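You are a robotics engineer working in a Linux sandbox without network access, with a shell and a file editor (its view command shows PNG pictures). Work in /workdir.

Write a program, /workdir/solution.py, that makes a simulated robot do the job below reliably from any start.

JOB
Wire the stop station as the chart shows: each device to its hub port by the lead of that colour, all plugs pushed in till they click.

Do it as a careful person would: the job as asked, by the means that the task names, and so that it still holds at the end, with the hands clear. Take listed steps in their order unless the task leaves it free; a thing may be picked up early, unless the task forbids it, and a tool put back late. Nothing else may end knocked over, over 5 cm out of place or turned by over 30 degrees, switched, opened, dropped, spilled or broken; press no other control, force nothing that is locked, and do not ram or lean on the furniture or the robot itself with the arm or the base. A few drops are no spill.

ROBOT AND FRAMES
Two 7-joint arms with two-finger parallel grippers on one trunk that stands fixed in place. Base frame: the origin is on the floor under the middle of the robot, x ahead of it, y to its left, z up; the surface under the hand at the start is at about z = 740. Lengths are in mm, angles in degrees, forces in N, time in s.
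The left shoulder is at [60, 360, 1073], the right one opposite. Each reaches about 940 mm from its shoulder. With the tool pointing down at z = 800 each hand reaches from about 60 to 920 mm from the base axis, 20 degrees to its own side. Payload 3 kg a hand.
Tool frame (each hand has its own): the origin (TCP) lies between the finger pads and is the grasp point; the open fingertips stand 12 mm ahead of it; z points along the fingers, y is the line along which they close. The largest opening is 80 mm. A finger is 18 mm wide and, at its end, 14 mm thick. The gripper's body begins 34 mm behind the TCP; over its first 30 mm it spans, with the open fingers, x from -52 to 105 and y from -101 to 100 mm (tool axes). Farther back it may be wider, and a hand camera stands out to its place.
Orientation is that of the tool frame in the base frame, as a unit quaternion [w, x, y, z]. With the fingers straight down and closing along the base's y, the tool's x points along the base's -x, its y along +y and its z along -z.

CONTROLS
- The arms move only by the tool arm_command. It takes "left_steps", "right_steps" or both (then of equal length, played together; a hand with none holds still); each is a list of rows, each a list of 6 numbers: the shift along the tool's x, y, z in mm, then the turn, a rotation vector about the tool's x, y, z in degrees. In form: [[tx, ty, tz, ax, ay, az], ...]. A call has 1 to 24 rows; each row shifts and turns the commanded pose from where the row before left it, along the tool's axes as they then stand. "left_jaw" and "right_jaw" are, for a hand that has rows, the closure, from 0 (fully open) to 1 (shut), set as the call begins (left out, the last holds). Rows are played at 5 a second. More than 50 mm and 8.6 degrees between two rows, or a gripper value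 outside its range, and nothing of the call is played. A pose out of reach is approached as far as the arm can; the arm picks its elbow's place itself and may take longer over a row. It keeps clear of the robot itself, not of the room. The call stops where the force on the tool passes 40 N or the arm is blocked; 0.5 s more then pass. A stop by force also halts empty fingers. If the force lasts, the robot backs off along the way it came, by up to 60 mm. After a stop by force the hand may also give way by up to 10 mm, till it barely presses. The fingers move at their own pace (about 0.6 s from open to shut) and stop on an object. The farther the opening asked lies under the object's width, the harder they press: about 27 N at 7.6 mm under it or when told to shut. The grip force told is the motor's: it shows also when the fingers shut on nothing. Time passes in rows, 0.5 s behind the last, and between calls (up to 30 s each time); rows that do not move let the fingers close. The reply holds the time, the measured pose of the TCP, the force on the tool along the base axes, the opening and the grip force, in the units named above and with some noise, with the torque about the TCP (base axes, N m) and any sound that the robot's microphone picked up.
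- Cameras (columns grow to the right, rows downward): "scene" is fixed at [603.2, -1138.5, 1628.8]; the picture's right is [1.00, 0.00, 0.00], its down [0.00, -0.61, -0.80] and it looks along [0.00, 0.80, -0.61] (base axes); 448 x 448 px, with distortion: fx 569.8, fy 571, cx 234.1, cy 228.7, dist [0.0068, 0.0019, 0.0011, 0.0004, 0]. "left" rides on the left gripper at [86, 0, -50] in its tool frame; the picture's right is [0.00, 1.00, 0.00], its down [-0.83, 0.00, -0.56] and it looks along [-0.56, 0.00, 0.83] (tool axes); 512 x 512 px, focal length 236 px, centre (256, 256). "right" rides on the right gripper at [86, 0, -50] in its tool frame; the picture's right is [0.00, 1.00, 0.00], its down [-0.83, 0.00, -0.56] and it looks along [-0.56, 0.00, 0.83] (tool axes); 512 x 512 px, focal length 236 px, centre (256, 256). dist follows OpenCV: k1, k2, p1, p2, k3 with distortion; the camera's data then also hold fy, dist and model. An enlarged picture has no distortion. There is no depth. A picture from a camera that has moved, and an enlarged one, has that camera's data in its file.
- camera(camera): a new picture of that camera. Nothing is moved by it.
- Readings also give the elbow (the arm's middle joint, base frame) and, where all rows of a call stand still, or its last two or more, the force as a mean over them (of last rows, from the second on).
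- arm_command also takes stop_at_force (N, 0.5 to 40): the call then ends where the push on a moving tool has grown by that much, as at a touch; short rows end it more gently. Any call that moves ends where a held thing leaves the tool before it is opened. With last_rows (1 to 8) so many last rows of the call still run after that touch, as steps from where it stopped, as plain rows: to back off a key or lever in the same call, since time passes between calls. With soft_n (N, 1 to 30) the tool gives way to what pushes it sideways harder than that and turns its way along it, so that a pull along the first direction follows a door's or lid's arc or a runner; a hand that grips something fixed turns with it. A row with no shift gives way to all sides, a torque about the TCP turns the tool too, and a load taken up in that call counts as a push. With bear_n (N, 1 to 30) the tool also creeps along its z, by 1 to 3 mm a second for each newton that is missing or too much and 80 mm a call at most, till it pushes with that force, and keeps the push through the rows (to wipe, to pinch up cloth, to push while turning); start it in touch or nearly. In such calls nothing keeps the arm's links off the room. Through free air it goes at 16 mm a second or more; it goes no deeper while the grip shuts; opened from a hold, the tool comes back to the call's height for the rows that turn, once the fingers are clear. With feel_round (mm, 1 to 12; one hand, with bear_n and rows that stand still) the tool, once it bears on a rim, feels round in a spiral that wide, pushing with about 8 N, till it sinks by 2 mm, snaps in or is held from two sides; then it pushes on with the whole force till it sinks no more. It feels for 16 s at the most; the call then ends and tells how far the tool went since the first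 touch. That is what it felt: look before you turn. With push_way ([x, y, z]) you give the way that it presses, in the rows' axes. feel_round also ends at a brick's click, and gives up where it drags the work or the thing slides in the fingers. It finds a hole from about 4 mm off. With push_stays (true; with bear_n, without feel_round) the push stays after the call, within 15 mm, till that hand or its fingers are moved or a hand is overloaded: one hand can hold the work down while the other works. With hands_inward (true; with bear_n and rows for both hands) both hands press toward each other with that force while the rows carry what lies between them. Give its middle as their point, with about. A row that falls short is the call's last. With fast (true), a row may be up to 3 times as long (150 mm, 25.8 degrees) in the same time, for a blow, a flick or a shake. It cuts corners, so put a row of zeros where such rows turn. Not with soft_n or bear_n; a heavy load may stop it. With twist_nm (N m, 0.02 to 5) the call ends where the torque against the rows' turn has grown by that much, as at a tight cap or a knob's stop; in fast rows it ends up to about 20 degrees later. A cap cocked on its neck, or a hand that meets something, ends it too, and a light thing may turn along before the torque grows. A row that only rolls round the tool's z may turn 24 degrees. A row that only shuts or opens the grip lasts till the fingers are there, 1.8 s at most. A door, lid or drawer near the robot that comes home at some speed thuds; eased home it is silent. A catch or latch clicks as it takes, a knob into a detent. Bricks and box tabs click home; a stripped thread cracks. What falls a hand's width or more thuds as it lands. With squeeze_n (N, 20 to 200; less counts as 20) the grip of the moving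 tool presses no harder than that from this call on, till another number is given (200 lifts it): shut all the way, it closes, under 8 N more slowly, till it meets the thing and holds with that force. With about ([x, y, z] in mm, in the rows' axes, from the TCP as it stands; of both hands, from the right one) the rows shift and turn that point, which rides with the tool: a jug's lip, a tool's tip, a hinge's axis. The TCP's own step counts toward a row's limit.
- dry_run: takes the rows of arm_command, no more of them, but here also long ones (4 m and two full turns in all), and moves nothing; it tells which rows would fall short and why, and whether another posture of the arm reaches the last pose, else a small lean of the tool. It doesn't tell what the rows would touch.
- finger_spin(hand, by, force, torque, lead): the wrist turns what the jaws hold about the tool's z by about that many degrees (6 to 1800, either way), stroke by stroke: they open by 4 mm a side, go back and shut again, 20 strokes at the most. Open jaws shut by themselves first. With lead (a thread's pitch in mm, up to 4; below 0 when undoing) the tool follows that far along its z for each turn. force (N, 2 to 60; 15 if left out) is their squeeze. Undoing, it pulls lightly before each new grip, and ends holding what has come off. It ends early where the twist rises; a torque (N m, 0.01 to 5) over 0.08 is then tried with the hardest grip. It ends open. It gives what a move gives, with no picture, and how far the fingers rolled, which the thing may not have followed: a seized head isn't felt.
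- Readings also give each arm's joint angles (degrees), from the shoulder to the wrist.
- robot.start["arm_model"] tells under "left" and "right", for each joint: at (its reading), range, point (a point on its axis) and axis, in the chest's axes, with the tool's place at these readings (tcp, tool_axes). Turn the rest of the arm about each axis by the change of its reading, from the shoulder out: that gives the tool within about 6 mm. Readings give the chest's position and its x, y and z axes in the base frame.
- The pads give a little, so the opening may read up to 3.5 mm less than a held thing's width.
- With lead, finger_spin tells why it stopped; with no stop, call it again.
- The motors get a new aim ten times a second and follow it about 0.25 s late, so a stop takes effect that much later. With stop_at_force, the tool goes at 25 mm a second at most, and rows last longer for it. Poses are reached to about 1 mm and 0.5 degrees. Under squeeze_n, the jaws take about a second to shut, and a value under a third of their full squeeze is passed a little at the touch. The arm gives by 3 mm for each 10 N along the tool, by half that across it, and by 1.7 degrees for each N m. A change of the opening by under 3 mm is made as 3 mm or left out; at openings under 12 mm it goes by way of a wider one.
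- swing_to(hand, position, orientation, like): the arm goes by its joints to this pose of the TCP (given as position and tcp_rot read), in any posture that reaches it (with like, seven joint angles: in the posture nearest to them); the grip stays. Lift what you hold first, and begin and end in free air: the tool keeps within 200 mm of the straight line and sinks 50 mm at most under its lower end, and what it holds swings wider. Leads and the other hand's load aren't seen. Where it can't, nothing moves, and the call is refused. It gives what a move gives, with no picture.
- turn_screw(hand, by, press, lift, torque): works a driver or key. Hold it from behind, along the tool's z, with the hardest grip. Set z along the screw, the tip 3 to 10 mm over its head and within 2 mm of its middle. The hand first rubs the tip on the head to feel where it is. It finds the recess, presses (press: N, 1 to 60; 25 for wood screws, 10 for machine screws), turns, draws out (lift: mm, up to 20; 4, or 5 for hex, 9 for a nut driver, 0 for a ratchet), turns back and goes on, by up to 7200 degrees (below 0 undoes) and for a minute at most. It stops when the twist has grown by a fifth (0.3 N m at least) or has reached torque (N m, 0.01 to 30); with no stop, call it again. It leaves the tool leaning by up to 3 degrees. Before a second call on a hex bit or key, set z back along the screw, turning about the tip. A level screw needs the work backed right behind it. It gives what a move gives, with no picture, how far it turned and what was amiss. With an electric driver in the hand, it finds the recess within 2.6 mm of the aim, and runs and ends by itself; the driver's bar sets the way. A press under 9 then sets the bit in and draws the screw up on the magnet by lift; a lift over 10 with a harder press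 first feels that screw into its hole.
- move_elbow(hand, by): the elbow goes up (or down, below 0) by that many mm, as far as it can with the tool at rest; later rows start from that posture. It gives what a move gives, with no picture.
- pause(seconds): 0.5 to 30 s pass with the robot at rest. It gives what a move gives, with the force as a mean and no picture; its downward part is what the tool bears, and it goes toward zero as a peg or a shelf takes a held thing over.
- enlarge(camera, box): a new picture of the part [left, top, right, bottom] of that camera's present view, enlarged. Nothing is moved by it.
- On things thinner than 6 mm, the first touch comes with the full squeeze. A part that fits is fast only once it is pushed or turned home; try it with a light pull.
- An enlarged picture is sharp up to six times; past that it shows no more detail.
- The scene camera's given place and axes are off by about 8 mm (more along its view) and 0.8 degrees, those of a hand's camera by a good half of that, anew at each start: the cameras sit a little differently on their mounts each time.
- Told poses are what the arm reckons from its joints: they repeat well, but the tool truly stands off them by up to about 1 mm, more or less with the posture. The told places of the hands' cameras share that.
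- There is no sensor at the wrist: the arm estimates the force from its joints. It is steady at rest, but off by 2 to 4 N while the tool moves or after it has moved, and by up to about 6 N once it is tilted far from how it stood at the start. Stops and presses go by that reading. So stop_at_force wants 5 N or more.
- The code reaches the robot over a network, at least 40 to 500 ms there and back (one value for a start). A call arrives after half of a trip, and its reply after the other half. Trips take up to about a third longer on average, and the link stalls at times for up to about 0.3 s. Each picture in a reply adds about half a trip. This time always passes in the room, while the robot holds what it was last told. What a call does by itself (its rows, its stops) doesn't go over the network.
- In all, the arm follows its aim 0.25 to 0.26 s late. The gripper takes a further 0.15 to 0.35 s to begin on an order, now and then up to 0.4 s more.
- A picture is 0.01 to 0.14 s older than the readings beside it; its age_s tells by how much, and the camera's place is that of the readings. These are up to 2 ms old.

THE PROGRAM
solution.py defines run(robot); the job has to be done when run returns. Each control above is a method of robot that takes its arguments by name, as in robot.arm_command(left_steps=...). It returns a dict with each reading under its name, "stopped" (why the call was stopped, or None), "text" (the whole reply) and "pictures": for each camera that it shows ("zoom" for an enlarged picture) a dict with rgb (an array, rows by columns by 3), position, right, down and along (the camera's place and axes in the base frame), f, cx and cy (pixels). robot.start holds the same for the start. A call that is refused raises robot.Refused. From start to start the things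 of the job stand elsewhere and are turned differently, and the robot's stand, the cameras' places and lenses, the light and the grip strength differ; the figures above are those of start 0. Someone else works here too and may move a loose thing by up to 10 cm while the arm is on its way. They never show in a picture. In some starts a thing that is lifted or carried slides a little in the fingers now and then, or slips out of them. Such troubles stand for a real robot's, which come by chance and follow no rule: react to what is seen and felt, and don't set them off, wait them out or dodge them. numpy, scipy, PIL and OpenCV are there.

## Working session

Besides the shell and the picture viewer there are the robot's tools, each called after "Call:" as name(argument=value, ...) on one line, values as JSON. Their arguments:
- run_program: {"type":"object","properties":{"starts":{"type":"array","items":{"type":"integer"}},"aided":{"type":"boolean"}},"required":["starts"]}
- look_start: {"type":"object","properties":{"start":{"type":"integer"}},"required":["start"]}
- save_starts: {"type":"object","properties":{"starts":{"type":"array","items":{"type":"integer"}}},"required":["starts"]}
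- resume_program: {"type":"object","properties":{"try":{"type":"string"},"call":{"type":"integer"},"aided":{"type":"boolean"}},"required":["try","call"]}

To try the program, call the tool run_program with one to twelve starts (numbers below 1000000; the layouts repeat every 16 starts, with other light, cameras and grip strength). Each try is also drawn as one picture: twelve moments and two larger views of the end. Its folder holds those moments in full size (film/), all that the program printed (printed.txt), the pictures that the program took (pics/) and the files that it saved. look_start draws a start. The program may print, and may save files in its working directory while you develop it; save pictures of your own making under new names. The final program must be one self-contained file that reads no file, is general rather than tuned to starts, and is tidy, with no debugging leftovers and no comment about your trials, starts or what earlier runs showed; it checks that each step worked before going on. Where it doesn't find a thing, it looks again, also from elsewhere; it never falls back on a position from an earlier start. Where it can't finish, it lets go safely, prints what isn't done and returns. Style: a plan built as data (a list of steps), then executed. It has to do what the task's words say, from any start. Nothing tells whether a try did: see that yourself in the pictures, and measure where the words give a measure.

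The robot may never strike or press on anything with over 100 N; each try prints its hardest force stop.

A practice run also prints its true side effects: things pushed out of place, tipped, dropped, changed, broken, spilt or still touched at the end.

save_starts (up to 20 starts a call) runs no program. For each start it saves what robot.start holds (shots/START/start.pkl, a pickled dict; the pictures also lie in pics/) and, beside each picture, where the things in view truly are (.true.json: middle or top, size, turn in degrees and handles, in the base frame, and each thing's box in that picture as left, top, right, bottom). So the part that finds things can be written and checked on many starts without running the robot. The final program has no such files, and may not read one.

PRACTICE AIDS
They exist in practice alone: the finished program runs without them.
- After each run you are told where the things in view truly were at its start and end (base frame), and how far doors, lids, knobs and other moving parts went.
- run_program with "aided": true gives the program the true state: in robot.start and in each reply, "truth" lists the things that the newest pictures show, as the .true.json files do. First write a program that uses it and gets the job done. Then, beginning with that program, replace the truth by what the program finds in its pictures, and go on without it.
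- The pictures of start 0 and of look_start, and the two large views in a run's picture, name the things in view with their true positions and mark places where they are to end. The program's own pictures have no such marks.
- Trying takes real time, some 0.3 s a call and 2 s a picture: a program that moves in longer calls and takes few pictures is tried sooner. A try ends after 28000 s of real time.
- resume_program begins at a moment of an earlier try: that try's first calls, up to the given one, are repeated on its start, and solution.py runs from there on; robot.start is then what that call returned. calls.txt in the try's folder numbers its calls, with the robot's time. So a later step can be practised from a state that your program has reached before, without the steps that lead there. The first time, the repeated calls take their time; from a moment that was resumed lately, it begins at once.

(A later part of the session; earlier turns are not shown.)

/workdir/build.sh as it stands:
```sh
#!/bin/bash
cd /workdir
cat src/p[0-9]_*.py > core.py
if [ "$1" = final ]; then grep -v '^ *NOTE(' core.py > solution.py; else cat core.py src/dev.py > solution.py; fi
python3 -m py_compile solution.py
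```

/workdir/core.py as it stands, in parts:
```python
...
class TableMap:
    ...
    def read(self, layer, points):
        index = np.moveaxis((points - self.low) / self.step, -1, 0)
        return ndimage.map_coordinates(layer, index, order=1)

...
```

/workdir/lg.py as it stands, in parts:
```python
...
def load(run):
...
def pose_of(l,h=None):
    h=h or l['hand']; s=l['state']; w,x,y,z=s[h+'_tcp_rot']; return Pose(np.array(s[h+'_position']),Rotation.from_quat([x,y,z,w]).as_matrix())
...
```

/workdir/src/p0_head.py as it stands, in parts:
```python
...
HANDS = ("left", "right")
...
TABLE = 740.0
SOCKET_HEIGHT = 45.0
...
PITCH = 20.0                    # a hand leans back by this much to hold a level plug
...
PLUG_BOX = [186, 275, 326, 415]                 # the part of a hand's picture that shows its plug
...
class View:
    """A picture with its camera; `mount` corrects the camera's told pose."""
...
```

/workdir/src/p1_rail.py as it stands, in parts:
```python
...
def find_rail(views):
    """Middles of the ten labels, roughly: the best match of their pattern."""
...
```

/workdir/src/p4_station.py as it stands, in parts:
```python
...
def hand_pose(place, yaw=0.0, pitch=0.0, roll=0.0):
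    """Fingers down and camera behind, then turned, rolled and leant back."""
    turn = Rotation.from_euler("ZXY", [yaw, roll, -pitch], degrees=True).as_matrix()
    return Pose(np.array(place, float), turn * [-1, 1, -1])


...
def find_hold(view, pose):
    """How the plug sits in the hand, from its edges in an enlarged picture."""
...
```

```bash
cd /workdir && cat src/p3_leads.py && cat t21.py && cat lg.py && cat sm.py && cat exp.sh && cat ed.py
```

```text
# ---------------------------------------------------------------- leads on the table

@dataclass
class Plug:
    """A plug on the table: its middle, and the way its nose points."""
    place: np.ndarray
    yaw: float
    score: float = 1.0
    cord: np.ndarray = None     # points CORD_STEP apart, from the plug's tail on

    def points(self):
        return self.place + np.outer(np.arange(-25, 31, CORD_STEP), heading(self.yaw))


@dataclass
class Lead:
    """What is seen of a loose lead."""
    plugs: list
    buried: int                 # how many points of its cord lie under another lead

    def points(self):
        return np.concatenate([np.zeros((0, 2))] + [part for p in self.plugs for part in (p.points(), p.cord)])

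    def clearness(self):
        return sum(2 + plug.score + len(plug.cord) / 100 for plug in self.plugs)


def colour_shares(ratio):
    """How much of each pixel each lead colour fills, from its ratio to the table."""
    chroma = ratio - ratio.mean(-1, keepdims=True)
    hue = hue_of(ratio)
    shares = {}
    for colour, tint in TINTS.items():
        pure = np.array(tint) - np.mean(tint)
        alike = np.clip((24 - np.abs(wrap(hue - hue_of(tint)))) / 8, 0, 1)
        shares[colour] = np.clip(chroma @ pure / (pure @ pure), 0, 1) * alike
    grey = np.clip((0.36 - np.ptp(ratio, axis=-1) / ratio.max(-1)) / 0.1, 0, 1)
    bright = np.clip((ratio.min(-1) - 1.08) / 0.6, 0, 1)
    warm = np.clip((ratio[..., 0] / ratio[..., 2] - 1.05) / 0.08, 0, 1) * np.clip((ratio.min(-1) - 0.7) / 0.4, 0, 1)
    shares["white"] = np.minimum(bright + 0.5 * warm, 1) * grey
    return shares


def plug_pattern(cells, camera):
    """Where a plug shows its colour and where its black nose in the table's map.

    The cells and the camera are given from the plug's middle: along, across, up.
    """
    rays = at_height(cells, CORD_RADIUS - PLUG_RADIUS) - camera
    colour = np.zeros(cells.shape[:-1], np.float32)
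    black = np.zeros_like(colour)
    for height in np.linspace(-PLUG_RADIUS, PLUG_RADIUS, 21):
        probe = camera + rays * (height - camera[2]) / rays[..., 2:]
        along = probe[..., 0]
        solid = np.hypot(probe[..., 1], height) < np.interp(along, *PLUG_PROFILE)
        colour[solid] = (along < BODY_FRONT)[solid]
        black[solid] = (along > NUT_FRONT)[solid]
    return [cv2.GaussianBlur(layer, (0, 0), 0.8).ravel() for layer in (colour, black)]


def shows_plug(view, socket, colour):
    """Whether a plug of this colour is seen standing in a socket."""
    def sample(xs, ys, z):
        return view.sample(at_height(np.stack(np.meshgrid(socket[0] + xs, socket[1] + ys), -1), z))

    plug, shown = sample(np.arange(-34, -11.0), np.arange(-3, 4.0), socket[2] + 3)
    table, seen = sample(np.arange(-260, -60.0, 4), np.arange(-200, 200.0, 4), TABLE)
    return shown.all() and colour_shares((plug + 2) / (np.median(table[seen], axis=0) + 2))[colour].mean() > 0.3


class TableMap:
    """The table from above in one view: the share of each lead colour in each cell."""

    def __init__(self, view, station, low, high, step):
        self.low, self.step, self.camera = np.array(low, float), step, view.place
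        self.grid = np.stack(np.meshgrid(*(np.arange(a, b, step) for a, b in zip(low, high)),
                                         indexing="ij"), -1)
        cells = at_height(self.grid, TABLE + CORD_RADIUS)
        rgb, shown = view.sample(cells)
        shown &= ~station.hides(view.place, cells) & view.clear_of_fingers(cells)
        if not shown.any():
            raise Trouble("the table is not in view")
        usual = np.median(rgb[shown], axis=0)
        bare = shown & (np.ptp(rgb / usual, axis=-1) < 0.35)
        small = cv2.resize(np.where(bare[..., None], rgb, usual), None, fx=step / 3, fy=step / 3,
                           interpolation=cv2.INTER_AREA)
        ground = cv2.resize(cv2.medianBlur(small.astype(np.uint8), 27), rgb.shape[1::-1])
        ratio = np.where(shown[..., None], (rgb + 2) / (ground + 2.0), 1).astype(np.float32)
        ratio = cv2.GaussianBlur(ratio, (0, 0), 0.6 / step)
        self.on_table = self.grid[..., 0] > station.edge
        self.shares = colour_shares(ratio)
        self.black = np.clip((0.7 - ratio.max(-1)) / 0.4, 0, 1)

    def read(self, layer, points):
        index = np.moveaxis((points - self.low) / self.step, -1, 0)
        return ndimage.map_coordinates(layer, index, order=1)

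    def covered(self, colour):
        """Points that lead-sized stretches of this colour cover."""
        parts, _ = ndimage.label((self.shares[colour] > 0.3) & self.on_table, np.ones((3, 3)))
        areas = np.bincount(parts.ravel()) * self.step ** 2
        return self.grid[(parts > 0) & (areas[parts] > 70)]

    def fit_plug(self, colour, place):
        """The best match of a plug near a place."""
        cells = np.stack(np.meshgrid(np.arange(-36, 45, 1.5), np.arange(-18, 18.1, 1.5), indexing="ij"), -1)
        along, across = cells.reshape(-1, 2).T

        def score(poses, wanted):
            poses = np.atleast_2d(poses)
            ahead = heading(poses[:, 2]).T[:, None]
            points = poses[:, None, :2] + along[:, None] * ahead + across[:, None] * ahead[..., ::-1] * [-1, 1]
            return (0.8 * correlation(self.read(self.shares[colour], points), wanted[0])
                    + 0.2 * correlation(self.read(self.black, points), wanted[1]))

        poses = np.array([[*(place + shift * heading(yaw) + aside * heading(yaw + 90)), yaw]
                          for yaw in range(0, 360, 12) for shift in (-3, 3, 9, 15) for aside in (-3, 0, 3)])
        pose = poses[score(poses, plug_pattern(cells, np.array([0, 0, 1000.0]))).argmax()]
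        camera = at_height(turned(self.camera[:2] - pose[:2], -pose[2]), self.camera[2] - TABLE - PLUG_RADIUS)
        wanted = plug_pattern(cells, camera)
        best = optimize.minimize(lambda p: -score(p, wanted)[0], pose, method="Nelder-Mead", options=dict(
            initial_simplex=pose + np.vstack([np.zeros(3), np.diag([3, 3, 6])]), xatol=0.1, fatol=1e-3))
        return Plug(best.x[:2], wrap(best.x[2]), -best.fun)

    def plugs(self, colour):
        """The plugs of one colour, the clearest first, each with its cord."""
        size = 2 * round(4.5 / self.step) + 1
        thick = cv2.erode((self.shares[colour] * self.on_table).astype(np.float32),
                          cv2.getStructuringElement(cv2.MORPH_ELLIPSE, (size, size)))
        thick = cv2.GaussianBlur(thick, (0, 0), 2.5 / self.step)
        found = []
        for _ in range(6):
            if thick.max() < 0.3:
                break
            place = self.grid[np.unravel_index(thick.argmax(), thick.shape)]
            plug = self.fit_plug(colour, place)
            offset = self.grid - plug.place
            thick[(np.abs(offset @ heading(plug.yaw) + 5) < 22) & (np.abs(offset @ heading(plug.yaw + 90)) < 10)] = 0
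            thick[np.linalg.norm(self.grid - place, axis=-1) < 8] = 0
            if plug.score > PLUG_MATCH and all(np.linalg.norm(plug.place - p.place) > 11 for p in found):
                plug.cord = self.follow_cord(colour, plug)
                found.append(plug)
        return sorted(found, key=lambda plug: -plug.score)[:2]

    def follow_cord(self, colour, plug):
        """The smoothest track along the cord from a plug to past its middle, or as far as it is seen."""
        turns = np.arange(-21, 22, 3.5)
        tracks, ways = np.array([[plug.place - PLUG_HALF * heading(plug.yaw)]]), np.array([plug.yaw + 180])
        scores, gaps = np.zeros(1), np.zeros(1)
        best_score, best = 0.0, tracks[0]
        while len(tracks) and tracks.shape[1] * CORD_STEP < 0.58 * CORD_LENGTH:
            parents, turn = np.repeat(np.arange(len(ways)), len(turns)), np.tile(turns, len(ways))
            ways = ways[parents] + turn
            points = tracks[parents, -1] + CORD_STEP * heading(ways).T
            share = self.read(self.shares[colour], points)
            scores = scores[parents] + np.minimum(share / 0.45, 1) + 0.05 * share - 0.5 * (turn / 16) ** 2
            gaps = np.where(share > 0.2, 0, gaps[parents] + 1)
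            order = np.flatnonzero(gaps < 6)
            order = order[np.argsort(-scores[order])]
            states = np.round(np.column_stack([points / 1.5, ways / 3.5])[order])
            keep = order[np.sort(np.unique(states, axis=0, return_index=True)[1])[:150]]
            tracks = np.concatenate([tracks[parents[keep]], points[keep, None]], axis=1)
            ways, scores, gaps = ways[keep], scores[keep], gaps[keep]
            if len(keep) and scores[0] > best_score + 0.3:
                best_score, best = scores[0], tracks[0]
        return best

    def lead(self, colour):
        plugs = self.plugs(colour)
        cords = np.concatenate([plug.cord for plug in plugs] + [np.zeros((0, 2))])
        fine = np.concatenate([cords, (cords[1:] + cords[:-1]) / 2])
        others = np.max([self.read(self.shares[c], fine) for c in COLOURS if c != colour], axis=0)
        return Lead(plugs, int((others > self.read(self.shares[colour], fine) + 0.2).sum()))
exec(open('lg.py').read())
import re,time
last=[None]
def NOTE(*a): last[0]=a
ims=[]
def draw(v,res,lab):
    im=v.rgb.astype(np.uint8).copy()
    if res is not None:
        f=PlugFit(v,None,HANGING_EDGES,Pose(np.zeros(3),np.eye(3))); m,n=res
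        a=np.cross(n,v.place-m); a/=np.linalg.norm(a); o=np.cos(f.angle)*np.cross(a,n)+np.sin(f.angle)*a
        for p in v.project(m+f.along*n+f.radius*o): cv2.circle(im,tuple(p.round().astype(int)),2,(255,0,255),-1)
    im=cv2.resize(top(im),(256,256),interpolation=cv2.INTER_AREA); cv2.putText(im,lab,(3,12),0,0.45,(255,255,0),1); return im
if __name__=='__main__':
  for r in sys.argv[1:]:
    L,st=load(r)
    C=[l for l in L if 'catch' in l['tag'] and l['box']]
    for l in C[::3]:
        pose=pose_of(l); near=pose.place+pose.axes@USUAL_HOLD.place
        t=min([t for t in l['truth'] if 'plug' in t['name'] and t['centre'][2]>820],key=lambda t:np.linalg.norm(t['centre']-near)); col=t['name'].split()[0]
        t0=time.time(); res=find_hanging(l['view'],col,near,70); b=last[0][2]
        print(r,l['n'],col,'off',(t['centre']-near).round(), *( ['err',res[0]-t['centre'],'tilt %.0f/%d'%(np.degrees(np.arccos(-res[1][2])),t['tilt'])] if res else ['NONE']), b and '%.2f %.2f'%b[1:3],'%.1fs'%(time.time()-t0))
        ims.append(draw(l['view'],res,'%s %d'%(r,l['n'])))
  while len(ims)%7: ims.append(ims[0]*0)
  cv2.imwrite('v/s.png',np.vstack([np.hstack(ims[i:i+7]) for i in range(0,len(ims),7)])[...,::-1])
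import pickle,os,sys
os.chdir('/workdir'); exec(open('core.py').read())
np.set_printoptions(precision=1,suppress=True,linewidth=200)
def load(run):
    d='runs/%s_start%s'%tuple(run.split('.'))
    L=pickle.load(open(d+'/log.pkl','rb'))
    if not os.path.exists(d+'/cal.pkl'):
        V=[View(l['pic'],l['hand'],np.zeros(6)) for l in L if 'survey' in l['tag']][-12:]
        pickle.dump(calibrate(V[:10],find_rail(V[:2])),open(d+'/cal.pkl','wb'))
    mounts,lab=pickle.load(open(d+'/cal.pkl','rb'))
    st=Station(lab-np.outer(LABEL_RISE,[0,0,1]),lab[:,0].mean()-342)
    for l in L:
        if l['hand']!='scene': l['view']=View(l['pic'],l['hand'],mounts[l['hand']])
    return L,st
def at(L,n): return [l for l in L if l['n']==n][0]
def pose_of(l,h=None):
    h=h or l['hand']; s=l['state']; w,x,y,z=s[h+'_tcp_rot']; return Pose(np.array(s[h+'_position']),Rotation.from_quat([x,y,z,w]).as_matrix())
def top(a): return np.ascontiguousarray(a[::-1,::-1])
import sys,glob,re
for d in sorted(glob.glob('runs/%s_start*'%sys.argv[1]),key=lambda d:int(d.split('start')[1])):
    if len(sys.argv)>2 and d.split('start')[1] not in sys.argv[2:]: continue
    L=open(d+'/trace.txt').read().split('\n'); out=[]; n='0'; F=0
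    for i,l in enumerate(L):
        m=re.match(r'(\d+) ',l)
        if m: n=m.group(1)
        if l.startswith('  #  WAY'):
            w=l.split(); out.append('%s:%s-%s%s(%s)'%(n,w[2],w[3][0].upper(),w[4][0],w[5]))
        if 'TROUBLE' in l: out.append('\n    !%s %s\n   '%(n,l[12:130]))
        if l.startswith('SHORT'): out.append('[short %s]'%n)
        if 'limit at 40' in l: out.append('[40N %s]'%n)
        if 'left the tool' in l: out.append('[left %s]'%n)
        if 'other arm' in l: out.append('[arms %s]'%n)
        for h in ('snap','pop','thud'):
            if m and h in l[-25:]: out.append({'snap':'*'}.get(h,'[%s %s]'%(h,n)))
        if 'Traceback' in l: out.append('CRASH '+L[-3]+L[-2])
    print(d.split('_')[1],'(%d)'%(int(d.split('start')[1])%16),open(d+'/printed.txt').read().strip()[-200:].replace('\n',' | ').replace('All leads are plugged in as the chart shows.','OK'),'\n   ',' '.join(out))
#!/bin/bash
cd /workdir; ./build.sh; cat core.py $1 src/dev.py > solution.py; python3 -m py_compile solution.py
def sub(f,*pairs):
    f='/workdir/src/'+[n for n in __import__('os').listdir('/workdir/src') if n.startswith(f)][0]
    s=open(f).read()
    for a,b in zip(pairs[::2],pairs[1::2]):
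        assert s.count(a)==1,(f,a,s.count(a))
        s=s.replace(a,b)
    open(f,'w').write(s)
def cut(f,start,end,new):
    f='/workdir/src/'+[n for n in __import__('os').listdir('/workdir/src') if n.startswith(f)][0]
    s=open(f).read(); assert s.count(start)==1,(f,start,s.count(start))
    i=s.index(start); j=s.index(end,i+1) if end else len(s)
    open(f,'w').write(s[:i]+new+s[j:])
```

```bash
cd /workdir && cat src/p1_rail.py && sed -n 1,40p src/p2_chart.py && ls runs | tail -30 && nproc && free -g
```

```text
# ---------------------------------------------------------------- the rail

def find_rail(views):
    """Middles of the ten labels, roughly: the best match of their pattern."""
    step = 2.0
    ys = np.arange(900, -900, -step)
    zs = np.arange(18, -19, -step)
    offsets = np.arange(280, -360, -step)
    pattern = np.zeros((len(zs), len(offsets)), np.float32)
    for offset, (width, height) in zip(SOCKET_OFFSETS, LABEL_SIZES):
        pattern[np.ix_(np.abs(zs) < height / 2, np.abs(offsets - offset) < width / 2)] = 1
    pattern = cv2.GaussianBlur(pattern, (0, 0), 1.5)
    pattern -= pattern.mean()
    best = (0.0, None)
    for x in np.arange(600, 950, 4.0):
        grid = upright_grid(x, ys, zs + TABLE + SOCKET_HEIGHT + LABEL_RISE.mean())
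        match = 0
        for view in views:
            strip, shown = view.sample(grid)
            white = strip.min(-1)
            if shown.mean() > 0.1:
                white = np.where(shown, white - white[shown].mean(), 0).astype(np.float32)
                match = match + cv2.matchTemplate(white, pattern, cv2.TM_CCOEFF_NORMED)[0]
        if np.max(match) > best[0]:
            best = (np.max(match), (x, ys[np.argmax(match)] - offsets[0]))
    if best[0] < 0.3 * len(views):
        raise Trouble("the rail is not seen")
    x, y = best[1]
    return np.stack([np.full(len(LABEL_RISE), x), y + SOCKET_OFFSETS, TABLE + SOCKET_HEIGHT + LABEL_RISE], -1)


def label_pixel(view, middle, size, slack):
    """The pixel at the middle of a white label, if all of it is seen."""
    step = 0.25
    ys = middle[1] - np.arange(-size[0] / 2 - slack - 3, size[0] / 2 + slack + 3, step)
    zs = middle[2] - np.arange(-size[1] / 2 - slack - 3, size[1] / 2 + slack + 3, step)
    patch, shown = view.sample(upright_grid(middle[0], ys, zs))
    if shown.mean() < 0.8:
        return None
    white = patch.min(-1)
    core = np.ix_(np.abs(zs - middle[2]) < size[1] / 2, np.abs(ys - middle[1]) < size[0] / 2)
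    paper, ground = np.percentile(white[core], 88), np.percentile(white, 35)
    _, parts = cv2.connectedComponents((white > 0.58 * paper + 0.42 * ground).astype(np.uint8))
    counts = np.bincount(parts[core].ravel(), minlength=2)[1:]
    if not counts.any():
        return None
    hull = cv2.convexHull(np.argwhere(parts == 1 + counts.argmax())[:, ::-1].astype(np.int32))
    left, top, width, height = cv2.boundingRect(hull)
    moments = cv2.moments(hull)
    whole = (np.abs(np.array([width, height]) * step - size) < 1.5 + 0.04 * size).all()
    if not whole or moments["m00"] < 0.95 * (width - 1) * (height - 1):
        return None
    if not shown[max(top - 4, 0):top + height + 4, max(left - 4, 0):left + width + 4].all():
        return None
    return view.project([middle[0], ys[0] - step * moments["m10"] / moments["m00"],
                         zs[0] - step * moments["m01"] / moments["m00"]])


def calibrate(views, labels):
    """Fits the labels' places and both cameras' mounts to all views at once."""
    def unpack(values):
        x, slope, z = values[12:15]
        ys = values[15:]
        places = np.stack([x + slope * (ys - ys.mean()) / 300, ys, z + LABEL_RISE], -1)
        return dict(zip(HANDS, values[:12].reshape(2, 6))), places

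    def errors(values, sightings):
        mounts, places = unpack(values)
        out = [values[:12] / np.tile([5, 5, 5, 0.8, 0.8, 0.8], 2), values[13:14] / 2,
               (np.diff(values[15:]) - np.diff(SOCKET_OFFSETS)) / 2]
        for view, indices, pixels in sightings:
            view.correct(mounts[view.hand])
            reach = np.linalg.norm(places[indices] - view.place, axis=1)[:, None]
            blur = view.focal * (0.0012 + 0.15 / reach)
            out.append(((view.project(places[indices]) - pixels) / blur).ravel())
        return np.concatenate(out)

    values = np.concatenate([np.zeros(12), [labels[0, 0], 0, labels[0, 2] - LABEL_RISE[0]], labels[:, 1]])
    for slack in (10, 4):
        sightings = []
        for view in views:
            found = {i: label_pixel(view, labels[i], LABEL_SIZES[i], slack) for i in range(len(labels))}
            indices = [i for i in found if found[i] is not None]
            if indices:
                sightings.append((view, indices, np.array([found[i] for i in indices])))
        for hand in HANDS:
            if sum(len(s[1]) >= 2 for s in sightings if s[0].hand == hand) < 3:
                raise Trouble("too few labels are seen")
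        values = optimize.least_squares(errors, values, args=(sightings,), loss="cauchy").x
        mounts, labels = unpack(values)
        for view in views:
            view.correct(mounts[view.hand])
    return mounts, labels


def find_edge(views, face):
    """The x of the table's front edge, or of the nearest part of the table that is seen."""
    xs = np.arange(face - 480, face - 200, 2.0)
    edges = []
    for view in views:
        grid = np.stack(np.meshgrid(xs, view.place[1] + np.arange(-250, 251, 5.0), indexing="ij"), -1)
        rgb, shown = view.sample(at_height(grid, TABLE))
        seen = shown.all(1)
        profile = np.log(np.median(rgb[seen], axis=1) + 5)
        change = np.linalg.norm(ndimage.gaussian_filter1d(profile, 1.5, axis=0, order=1), axis=1)
        edges.append(xs[seen][change.argmax() if change.max() > 0.012 else 0])
    return max(edges)


# ---------------------------------------------------------------- the chart

@dataclass
class Wire:
    """A row of the chart, with the numbers of its sockets along the rail."""
    colour: str
    device: int
    port: int
    seats: dict = field(default_factory=dict, compare=False)        # by hand: the pose in which its plug clicked

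    def socket(self, hand):
        return (min if hand == "left" else max)(self.device, self.port)

    def hand_at(self, socket):
        return "left" if socket == self.socket("left") else "right"


def hue_of(colour):
    red, green, blue = np.moveaxis(np.asarray(colour), -1, 0)
    return np.degrees(np.arctan2(np.sqrt(3) * (green - blue), 2 * red - green - blue))


def find_bars(view, face):
    """The left and right ends of the chart's coloured bars, on an upright plane behind the rail."""
    grid = upright_grid(face + 220, np.arange(520, -520, -0.7), TABLE + np.arange(330, 0, -0.7))
    rgb, shown = view.sample(grid)
    rgb = cv2.GaussianBlur(rgb, (0, 0), 1.0)
    vivid = shown & (np.ptp(rgb, axis=-1) > 0.45 * rgb.max(-1)) & (rgb.max(-1) > 50)
    candidates = []
    for tint in TINTS.values():
        parts, _ = ndimage.label(vivid & (np.abs(wrap(hue_of(rgb) - hue_of(tint))) < 25))
        candidates.append([])
        for number in np.flatnonzero(np.bincount(parts.ravel())[1:] > 400) + 1:
            points = grid[parts == number]
            middle = points.mean(0)
            _, spread, (way, *_) = np.linalg.svd(points - middle, full_matrices=False)
            if spread[0] > 7 * spread[1] and abs(way[1]) > 0.8:
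                ends = middle + np.outer(np.percentile((points - middle) @ way, [0.5, 99.5]), way)
018_start1
018_start11
018_start2
018_start4
018_start6
019_start1
019_start3
019_start6
020_start0
021_start32
021_start33
021_start34
021_start35
021_start36
021_start37
021_start38
021_start39
022_start1
023_start1
024_start1
025_start1
025_start5
026_start1
026_start5
027_start1
027_start5
028_start32
028_start33
028_start34
028_start37
2
               total        used        free      shared  buff/cache   available
Mem:               3           0           3           0           0           3
Swap:              0           0           0
```

```bash
cd /workdir && ./build.sh && time python3 t21.py 028.32 028.33 028.34 028.37
```

```text
028.32 64 blue off [ -3. -10.   1.] err [ 0.8  2.8 -0.5] tilt 4/4 0.74 0.74 0.3s
028.32 133 red off [2. 8. 1.] err [0.8 3.2 2.1] tilt 3/4 0.74 0.74 0.5s
028.32 194 white off [-4. 12. 11.] err [ 0.5  1.3 -5.8] tilt 28/25 0.71 0.62 0.6s
028.32 222 white off [ 0. -2.  7.] err [-38.3   6.6  34.7] tilt 30/23 0.71 0.55 0.6s
028.32 250 white off [ 4. -4.  3.] err [-41.8   8.1  39. ] tilt 29/23 0.68 0.56 0.7s
028.32 298 yellow off [-5. 11. -0.] err [ 0.4  2.5 -0.5] tilt 4/3 0.74 0.70 0.5s
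028.32 352 green off [-41.  14.   4.] err [ 0.9 -2.8  1.7] tilt 4/3 0.73 0.76 0.3s
028.32 374 green off [-29.  -0.   2.] err [ 1.4 -5.2  2.9] tilt 2/2 0.72 0.75 0.3s
028.32 416 green off [  4. -11.  -5.] err [ 0.4  0.9 10.1] tilt 7/8 0.72 0.63 0.5s
028.32 515 green off [-18.  18.  45.] err [-19.5   2.9 -63.6] tilt 20/12 0.70 0.62 0.3s
028.32 561 green off [ 8. -8. 11.] err [ 2.3 -0.1  1.6] tilt 18/19 0.75 0.76 0.3s
028.32 589 green off [-1.  9.  1.] err [1.3 4.  3.1] tilt 7/7 0.73 0.72 0.6s
028.32 643 white off [-7. -2. 17.] err [ -0.4   0.3 -11.1] tilt 29/26 0.62 0.55 0.6s
028.32 671 white off [-6. -6. 15.] err [ -0.9   1.3 -18.5] tilt 31/26 0.57 0.49 0.6s
028.32 699 white off [-4. -7. 15.] err [-36.1  11.6  23.3] tilt 30/26 0.67 0.57 0.5s
028.32 794 white off [ 4. 26.  3.] err [-9.7  6.2 -8.1] tilt 16/17 0.69 0.64 0.5s
028.32 841 white off [-2.  3.  9.] err [-35.7   0.4  33.7] tilt 30/23 0.70 0.55 0.6s
028.32 869 white off [ 1. -3.  8.] err [-37.8   7.1  36.4] tilt 29/23 0.70 0.55 0.6s
028.32 897 white off [ 3. -5.  6.] err [-40.3   8.5  37. ] tilt 29/24 0.69 0.56 0.6s
028.33 50 blue off [ 6. 35.  5.] NONE None 0.1s
028.33 105 green off [-2.  7. -2.] err [5.9 6.2 0.8] tilt 3/2 0.68 0.71 0.3s
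028.33 127 green off [-28.   1.   2.] err [1.9 3.2 0.1] tilt 3/2 0.72 0.77 0.3s
028.33 175 red off [12. -9.  2.] err [-9.3  1.2  1.6] tilt 4/5 0.70 0.72 0.3s
028.33 197 red off [-1.  9.  4.] err [-1.9 -0.6  3. ] tilt 3/4 0.74 0.74 0.5s
028.33 259 white off [  2. -13.  -1.] err [-39.   19.   33.2] tilt 32/4 0.67 0.53 0.6s
028.33 308 yellow off [-3.  9. -1.] err [-1.9 -0.8  2.4] tilt 2/3 0.74 0.72 0.5s
028.34 50 yellow off [-5. -6. -0.] err [-0.1 -3.1  0.3] tilt 3/3 0.74 0.70 0.4s
028.34 78 yellow off [-11.  13.  -1.] err [ 4.  -0.1  1.5] tilt 11/11 0.74 0.73 0.4s
028.34 106 yellow off [-10.  11.  -1.] err [ 3.4 -0.2  1.7] tilt 9/10 0.74 0.74 0.3s
028.34 182 red off [-2.  6.  2.] err [ 0.3 -3.4  2.4] tilt 6/5 0.74 0.71 0.4s
028.34 224 red off [ 4.  9. 14.] err [ 4.1 -0.6  2. ] tilt 9/9 0.75 0.77 0.4s
028.34 283 green off [-10.   8.  -4.] err [2.8 0.6 1. ] tilt 2/2 0.72 0.71 0.2s
028.34 305 green off [-0.  6. -5.] err [ 0.4 -2.7  0.3] tilt 2/3 0.73 0.71 0.4s
028.34 333 green off [-0. 10.  7.] err [ 3.  -1.2  1.4] tilt 11/11 0.74 0.74 0.4s
028.34 435 white off [-3. -8. -4.] err [-44.6  19.3  16. ] tilt 32/3 0.70 0.63 0.6s
028.34 524 green off [ -4. -18.  -0.] err [-0.1 -2.4  1.5] tilt 11/12 0.73 0.75 0.2s
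028.34 552 green off [-11.   9. -13.] err [ 4.2 -0.6  1.3] tilt 13/12 0.72 0.71 0.3s
028.34 614 yellow off [ -0. -11.  14.] err [-0.8 -1.2  0.7] tilt 10/10 0.75 0.70 0.4s
028.34 667 yellow off [  6. -12.  11.] err [-0.6 -0.9  0.8] tilt 21/22 0.75 0.73 0.3s
028.34 695 yellow off [ 8. 26. 20.] err [ 3.9 -2.8  1.3] tilt 19/29 0.75 0.66 0.6s
028.34 806 yellow off [-4. 24. 18.] err [ 4.2 -0.5  2. ] tilt 18/19 0.75 0.75 0.6s
028.37 51 green off [-1. -8. -1.] err [-1.9 -1.1  0.8] tilt 4/4 0.73 0.72 0.5s
028.37 127 yellow off [ 41. -50.   3.] NONE None 0.1s
028.37 155 yellow off [-42.   8.   0.] NONE None 0.1s
028.37 183 yellow off [ 4. -6. -4.] err [1.1 0.1 0.6] tilt 6/6 0.74 0.70 0.5s
028.37 248 red off [-3. 10.  4.] err [1.9 0.8 3.2] tilt 3/4 0.74 0.75 0.4s
028.37 295 blue off [-4.  9.  6.] err [-1.  -0.9  0.2] tilt 3/3 0.74 0.75 0.3s
028.37 357 white off [-3. -7. -0.] err [-40.7   7.7  29.4] tilt 31/3 0.71 0.56 0.6s
real	0m23.561s
user	0m21.440s
sys	0m2.312s
```

View /workdir/v/s.png

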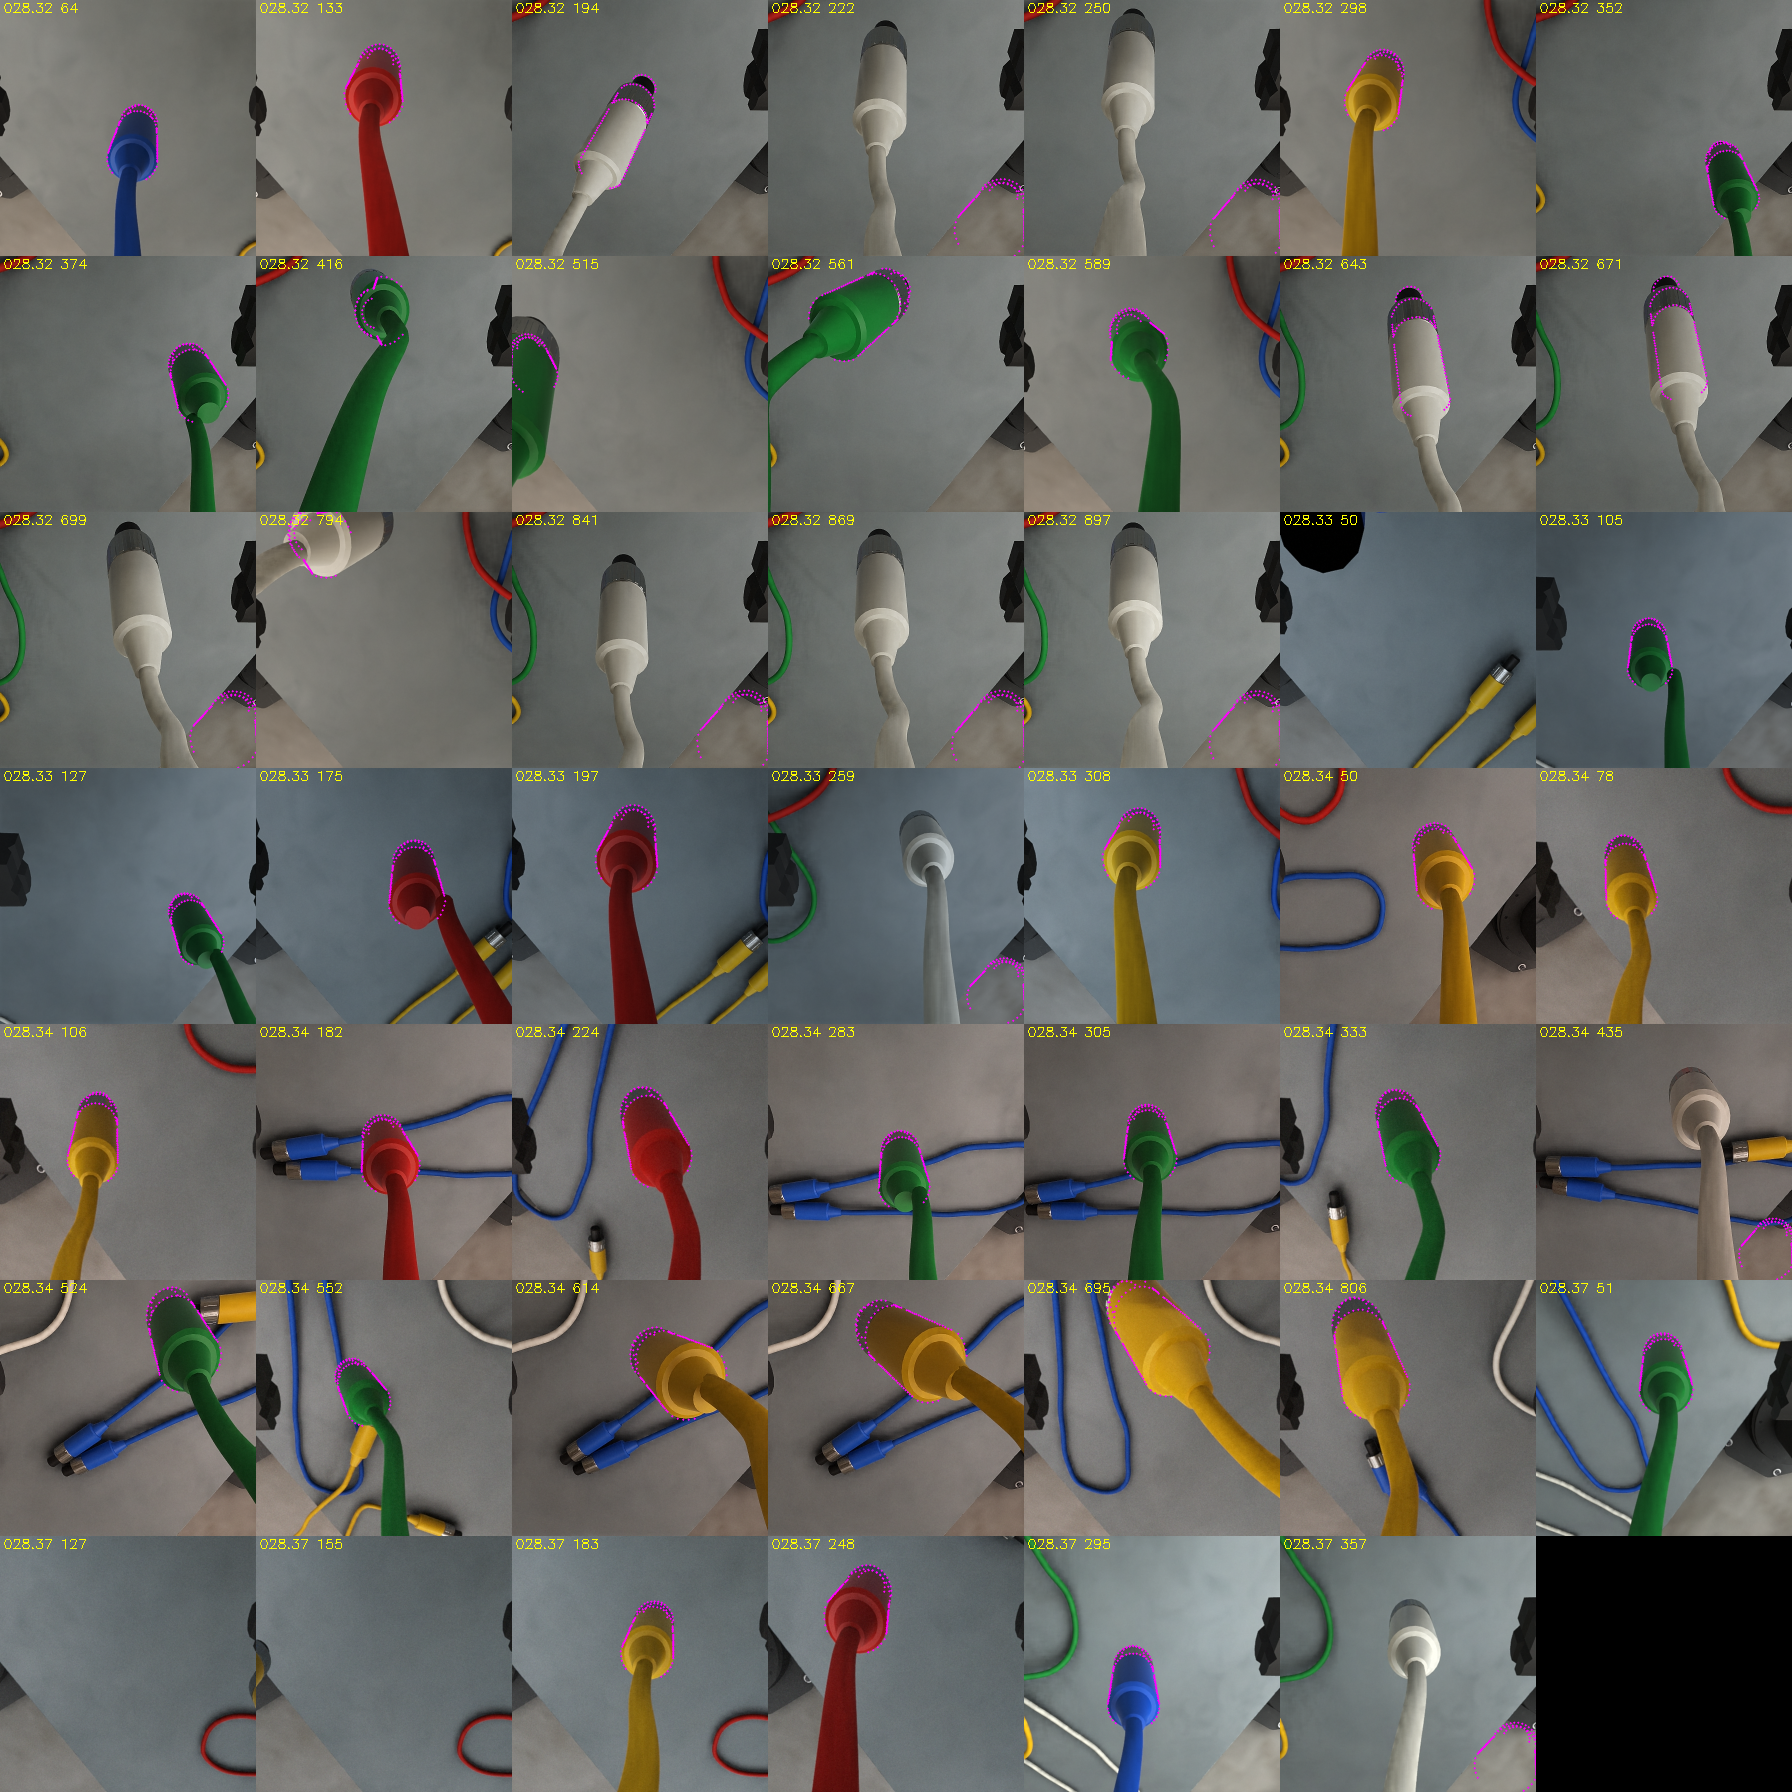

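```bash
cd /workdir && cat > t22.py <<'E'
exec(open('lg.py').read())
def NOTE(*a): pass
import glob
for r in sys.argv[1:]:
    L,st=load(r)
    m,lab=pickle.load(open('runs/%s_start%s/cal.pkl'%tuple(r.split('.')),'rb'))
    T={}
    for l in L:
        for t in l['truth'] or []: T[t['name']]=t
    if r==sys.argv[1]: print([(k,v['centre']) for k,v in T.items() if 'plug' not in k and 'cord' not in k][:30])
    print(r,st.sockets[4],'L',m['left'],'R',m['right'])
E
python3 t22.py 028.32 028.33 028.34 028.37 027.1 027.5; grep -h -B3 HOLD runs/028_start3[237]/trace.txt | grep -E "held|HOLD" | head -60 | cut -c1-150
```

```text
[('yellow lead', [622.0, 170.0, 768.0]), ('green lead', [623.0, 91.0, 774.0]), ('red lead', [632.0, -13.0, 766.0]), ('blue lead', [632.0, -83.0, 767.0]), ('white lead', [307.0, 220.0, 5.0]), ('wiring chart', [1062.0, 119.0, 873.0])]
028.32 [744.4  35.5 786.2] L [-0.3  3.4  1.   0.3 -0.4 -0.5] R [-3.5 -6.2  0.2  0.3  0.3  0.4]
028.33 [744.5  34.9 784.6] L [ 4.3 -1.1  6.4 -0.  -0.  -0. ] R [ 3.4  0.4 -7.5 -0.2 -0.2  0.3]
028.34 [744.1 132.6 786.4] L [ 0.7  5.8 -3.7  0.2 -0.1 -0.1] R [ 0.5  5.3  7.5 -0.3 -0.5  0.4]
028.37 [744.5 -16.1 785.2] L [-1.5 -1.4  6.4 -0.2  0.5 -0.2] R [-6.3  3.5  0.1 -0.3 -0.3 -0.1]
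027.1 [743.9  34.8 784.6] L [ 1.  -2.7 -3.3 -0.3 -0.4 -0.4] R [  0.2  -3.2 -12.6  -0.2   0.2  -0.1]
027.5 [744.2 -15.2 785.7] L [0.9 2.8 0.9 0.6 0.3 0.1] R [-1.3 -4.8 -3.8  0.1  0.3  0.4]
```

```bash
cd /workdir && grep -n -m12 -E "held|HOLD" runs/028_start32/trace.txt | cut -c1-200; sed -n 95,135p runs/028_start32/trace.txt | cut -c1-180; python3 - <<'E'
import json,glob
for f in sorted(glob.glob('shots/*/pics/*scene*.true.json'))[:3]:
    d=json.load(open(f)); print(f,[(t['name'],t.get('centre'),t.get('top')) for t in (d if isinstance(d,list) else d.get('things',[]))][:30])
E
```

```text
66:35 t 43.8 r [599.3, 61.4, 756.0] F [-1.4, 0.3, -1.5] w 13.7  held [ 9.5 -0.1 -9. ] tilt 90  
68:36 t 45.6 r [591.2, 55.4, 849.1] F [-1.4, -0.6, -0.6] w 0.0  stopped in row 8 (right hand): the held thing left the tool; the commanded pose is now the measured one thud
71:  # TROUBLE hoist stopped in row 8 (right hand): the held thing left the tool; the commanded pose is now the measured one 
98:49 t 62.9 r [600.7, 58.9, 756.1] F [-1.3, -0.5, -0.2] w 13.7  held [ 8.9  0.4 -8.1] tilt 91  
100:50 t 68.2 r [591.8, 52.7, 1168.5] F [-2.1, -1.2, -2.5] w 13.7  held [ 9.2 -0.7 -8.5] tilt 94  
101:51 t 69.4 r [592.1, 52.7, 1199.5] F [-0.3, -0.7, -2.4] w 13.7  held [ 9.  -0.6 -8.5] tilt 94  
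102:52 t 71.1 r [596.4, -0.3, 1249.4] F [-1.4, 0.0, -1.6] w 13.7  held [ 9.6  0.3 -8.4] tilt 94  
105:54 t 80.1 r [596.2, 0.3, 1128.4] F [-0.8, -0.5, -0.7] w 13.7  held [ 8.8 -0.3 -8.4] tilt 94  
106:55 t 84.0 r [596.4, 0.6, 1153.3] F [-1.2, -1.3, -1.2] w 13.7  held [ 9.6  0.3 -8.3] tilt 94  
107:56 t 85.6 r [596.5, -0.2, 1127.7] F [-0.9, -0.2, -0.7] w 13.7  held [ 8.5  0.2 -8.7] tilt 94  
108:57 t 89.8 r [596.6, -0.3, 1154.3] F [-1.1, -0.1, -1.7] w 13.7  held [ 9.4  0.3 -8.3] tilt 94  
109:58 t 91.3 r [595.7, 0.3, 1128.5] F [-0.9, -0.5, 0.6] w 13.7  held [ 9.3 -0.3 -8.5] tilt 94  
  #  plug(607,61,34 deg,0.95) plug(609,63,32 deg,0.93) plug(638,25,37 deg,0.90)
47 t 59.5 r [601.4, 57.9, 772.8] F [-2.7, 1.0, -0.7] w 29.2   
48 t 61.7 r [600.5, 59.4, 755.8] F [-1.7, -0.5, -0.6] w 29.2   
49 t 62.9 r [600.7, 58.9, 756.1] F [-1.3, -0.5, -0.2] w 13.7  held [ 8.9  0.4 -8.1] tilt 91  
  # hoist
50 t 68.2 r [591.8, 52.7, 1168.5] F [-2.1, -1.2, -2.5] w 13.7  held [ 9.2 -0.7 -8.5] tilt 94  
51 t 69.4 r [592.1, 52.7, 1199.5] F [-0.3, -0.7, -2.4] w 13.7  held [ 9.  -0.6 -8.5] tilt 94  
52 t 71.1 r [596.4, -0.3, 1249.4] F [-1.4, 0.0, -1.6] w 13.7  held [ 9.6  0.3 -8.4] tilt 94  
  # catch_other_plug
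53 t 74.9 l [587.9, 101.8, 885.5] F [0.1, -2.2, -0.6] w 79.9   
54 t 80.1 r [596.2, 0.3, 1128.4] F [-0.8, -0.5, -0.7] w 13.7  held [ 8.8 -0.3 -8.4] tilt 94  
55 t 84.0 r [596.4, 0.6, 1153.3] F [-1.2, -1.3, -1.2] w 13.7  held [ 9.6  0.3 -8.3] tilt 94  
56 t 85.6 r [596.5, -0.2, 1127.7] F [-0.9, -0.2, -0.7] w 13.7  held [ 8.5  0.2 -8.7] tilt 94  
57 t 89.8 r [596.6, -0.3, 1154.3] F [-1.1, -0.1, -1.7] w 13.7  held [ 9.4  0.3 -8.3] tilt 94  
58 t 91.3 r [595.7, 0.3, 1128.5] F [-0.9, -0.5, 0.6] w 13.7  held [ 9.3 -0.3 -8.5] tilt 94  
59 t 95.3 r [596.1, -0.1, 1154.1] F [-1.3, -0.4, -1.7] w 13.7  held [ 8.9  0.  -8.1] tilt 94  
60 t 96.8 r [596.5, -0.3, 1127.6] F [-0.9, -0.4, -0.3] w 13.7  held [ 9.5  0.3 -8.6] tilt 94  
61 t 101.0 r [596.4, 0.1, 1154.4] F [-0.7, -0.2, -1.2] w 13.7  held [ 8.6 -0.1 -8.4] tilt 94  
62 t 104.8 r [596.7, -0.0, 1248.4] F [-1.3, -1.4, -0.7] w 13.7  held [ 9.3  0.  -8.4] tilt 94  
63 t 107.3 l [533.2, 6.8, 883.6] F [0.6, -2.8, -0.3] w 79.9   
64 enlarge left
  #  HANG left [ -3.4 -10.    1. ] 4
65 enlarge left
  #  HANG left [ -3.4 -10.    1. ] 4
66 t 108.5 l [529.9, -2.6, 884.8] F [0.4, -3.2, -1.4] w 79.9   
67 enlarge left
  #  HANG left [ -3.4 -10.    1. ] 4
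68 t 110.1 l [530.0, -2.7, 884.7] F [0.1, -2.5, -0.6] w 13.7  held [ 9.7 -0.2 -8.3] tilt 1  
  # carry_to_rail
69 t 115.5 l [645.8, 89.3, 866.2] F [-0.6, -3.3, -0.3] w 13.7  held [ 9.2 -1.3 -8.2] tilt 88  
69 t 115.5 r [652.4, -177.2, 930.9] F [-0.5, 0.6, -0.2] w 13.7  held [ 8.6  0.1 -7.9] tilt 94  
70 t 117.5 l [674.3, 55.2, 838.6] F [-1.2, -1.3, -1.3] w 13.7  held [ 8.7 -1.2 -8.6] tilt 88  
70 t 117.5 r [684.6, -202.9, 838.4] F [-0.6, -0.8, -2.0] w 13.7  held [ 8.4 -0.1 -8.4] tilt 94  
  # plug_into_device
71 t 118.6 r [684.4, -204.4, 802.0] F [-0.2, -0.4, -1.2] w 13.7  held [ 8.6  0.4 -8. ] tilt 94  
72 enlarge right
  #  [ 7.9  0.6 -5.8  7.4 -0.4] 70.88832259178162
73 t 120.6 r [701.1, -204.9, 793.2] F [-0.6, -0.7, -1.0] w 13.7  held [ 9.  -0.2 -8.1] tilt 87  
74 t 126.3 r [715.8, -205.1, 796.2] F [-3.4, -1.4, -1.0] w 13.7  held [ 8.5  0.  -8. ] tilt 86 stopped in row 4 (right hand): it sank and bears again, or is held from two sides; th
  # [14.5  0.2  3.3]
75 t 127.8 r [691.2, -205.6, 796.4] F [-0.7, -0.2, 0.3] w 13.7  held [ 9.1 -0.5 -8.1] tilt 86  
shots/0/pics/000_scene.true.json [('yellow lead', [609.0, -226.0, 743.0], None), ('yellow plug', [724.0, -191.0, 747.0], None), ('yellow plug', [728.0, -243.0, 747.0], None), ('green lead', [442.0, 309.0, 743.0], None), ('green plug', [555.0, 351.0, 747.0], None), ('green plug', [562.0, 299.0, 747.0], None), ('red lead', [630.0, -397.0, 743.0], None), ('red plug', [748.0, -374.0, 747.0], None), ('red plug', [747.0, -426.0, 747.0], None), ('blue lead', [528.0, -24.0, 743.0], None), ('blue plug', [607.0, 67.0, 747.0], None), ('blue plug', [638.0, 25.0, 747.0], None), ('white lead', [607.0, 101.0, 743.0], None), ('white plug', [708.0, 100.0, 747.0], None), ('white plug', [718.0, 49.0, 747.0], None)]
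shots/1/pics/000_scene.true.json [('yellow lead', [452.0, -189.0, 743.0], None), ('yellow plug', [544.0, -111.0, 747.0], None), ('yellow plug', [569.0, -157.0, 747.0], None), ('green lead', [598.0, 397.0, 743.0], None), ('green plug', [716.0, 373.0, 747.0], None), ('green plug', [695.0, 325.0, 747.0], None), ('red lead', [576.0, -282.0, 743.0], None), ('red plug', [688.0, -237.0, 747.0], None), ('red plug', [697.0, -289.0, 747.0], None), ('blue lead', [510.0, 27.0, 743.0], None), ('blue plug', [620.0, 77.0, 747.0], None), ('blue plug', [630.0, 26.0, 747.0], None), ('white lead', [597.0, 246.0, 743.0], None), ('white plug', [716.0, 265.0, 747.0], None), ('white plug', [713.0, 213.0, 747.0], None)]
shots/10/pics/000_scene.true.json [('yellow lead', [417.0, -81.0, 743.0], None), ('yellow plug', [536.0, -101.0, 747.0], None), ('yellow plug', [516.0, -149.0, 747.0], None), ('green lead', [571.0, 263.0, 743.0], None), ('green plug', [654.0, 352.0, 747.0], None), ('green plug', [683.0, 309.0, 747.0], None), ('red lead', [626.0, -447.0, 743.0], None), ('red plug', [734.0, -393.0, 747.0], None), ('red plug', [746.0, -443.0, 747.0], None), ('blue lead', [567.0, 44.0, 743.0], None), ('blue plug', [673.0, 89.0, 747.0], None), ('blue plug', [691.0, 40.0, 747.0], None), ('white lead', [406.0, 101.0, 742.0], None), ('white plug', [526.0, 94.0, 747.0], None), ('white plug', [512.0, 44.0, 747.0], None)]
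```

```bash
cd /workdir && cat > t23.py <<'E'
exec(open('lg.py').read())
import re
def NOTE(*a): pass
src=open('src/p1_rail.py').read()
def variant(sig):
    s=src.replace("values[13:14] / 2,","values[13:14] / 2, (values[14:15] - TABLE - SOCKET_HEIGHT) / %f,"%sig) if sig else src
    g=dict(globals()); exec(s,g); return g['calibrate']
for r in sys.argv[1:]:
    L,st=load(r)
    for sig in (0,0.05):
        V=[View(l['pic'],l['hand'],np.zeros(6)) for l in L if 'survey' in l['tag']][-12:]
        m,lab=variant(sig)(V[:10],find_rail(V[:2]))
        E={h:[] for h in HANDS}
        for l in L:
            if l['box']==PLUG_BOX and l['truth'] and len(E[l['hand']])<4:
                p=pose_of(l); t=min([t for t in l['truth'] if 'plug' in t['name']],key=lambda t:np.linalg.norm(t['centre']-p.place))
                try: h=find_hold(View(l['pic'],l['hand'],m[l['hand']]),p)
                except Trouble: print('none'); continue
                lev=p.axes@hand_pose([0,0,0],0,PITCH).axes.T
                E[l['hand']].append([*(p.place+p.axes@h.place-t['centre'])@lev, np.degrees(np.arccos(-(p.axes@h.axes[:,0])[2]))-t['tilt']])
        print(r,sig,'z %.1f'%(lab[4,2]-27),*[(h[0],np.median(E[h],0),np.std(E[h],0)) for h in HANDS if E[h]])
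E
python3 t23.py 028.32 028.33 028.34 028.37 027.1 027.5 026.1 026.5 2>&1 | sed 's/array//g'
```

```text
028.32 0 z 786.2 ('l', ([-0.7,  0.6,  1.9,  0.2]), ([0.3, 0.3, 0.6, 0.3])) ('r', ([-0.7,  0.7,  1.3, -0. ]), ([0.4, 0.2, 0.4, 0.4]))
028.32 0.05 z 785.0 ('l', ([-1.5,  0.5,  1.2,  0.3]), ([0.5, 0.3, 0.7, 0.6])) ('r', ([-1.1,  0.7,  0.6,  0. ]), ([0.4, 0.3, 0.5, 1.8]))
028.33 0 z 784.6 ('l', ([-0.6,  0.6, -0.5,  0.5]), ([0.9, 0.4, 1. , 2.8])) ('r', ([-0.1, -0.1, -0.1, -0. ]), ([0.5, 0.3, 0.2, 0.3]))
028.33 0.05 z 785.0 ('l', ([-0.3,  0.6, -0.6,  0.3]), ([0.4, 0.4, 0.4, 0.4])) ('r', ([ 0.2, -0.2,  0.3, -0. ]), ([0.7, 0.3, 0.2, 0.4]))
028.34 0 z 786.4 ('l', ([-7.9, -2.1,  4.5,  1.7]), ([3.9, 0.1, 0.9, 7.6])) ('r', ([-0.5, -0.8,  2.3, -0.3]), ([0.4, 0.3, 0.2, 0.5]))
none
028.34 0.05 z 785.0 ('l', ([-5.3, -2.3,  2.3, -8.2]), ([ 8.5,  0.3,  1.3, 11.4])) ('r', ([-0.4, -0.3,  1.1, -0.4]), ([0.3, 0.4, 0.1, 0.6]))
028.37 0 z 785.2 ('l', ([-0.2, -0.6, -2.1, -5.7]), ([2.8, 0.2, 3. , 6.5])) ('r', ([-0.9, -0.9,  0.4, -0.1]), ([0.1, 0.4, 0.2, 0.3]))
028.37 0.05 z 785.0 ('l', ([ 2.5, -0.5, -4.1, -6.8]), ([4.3, 0.3, 4.5, 7. ])) ('r', ([-1. , -0.9,  0.4, -0. ]), ([0.1, 0.4, 0.1, 0.5]))
027.1 0 z 784.6
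027.1 0.05 z 785.0
027.5 0 z 785.7
027.5 0.05 z 785.0
none
026.1 0 z 784.6
none
026.1 0.05 z 785.0
none
026.5 0 z 785.7
none
026.5 0.05 z 785.0
```

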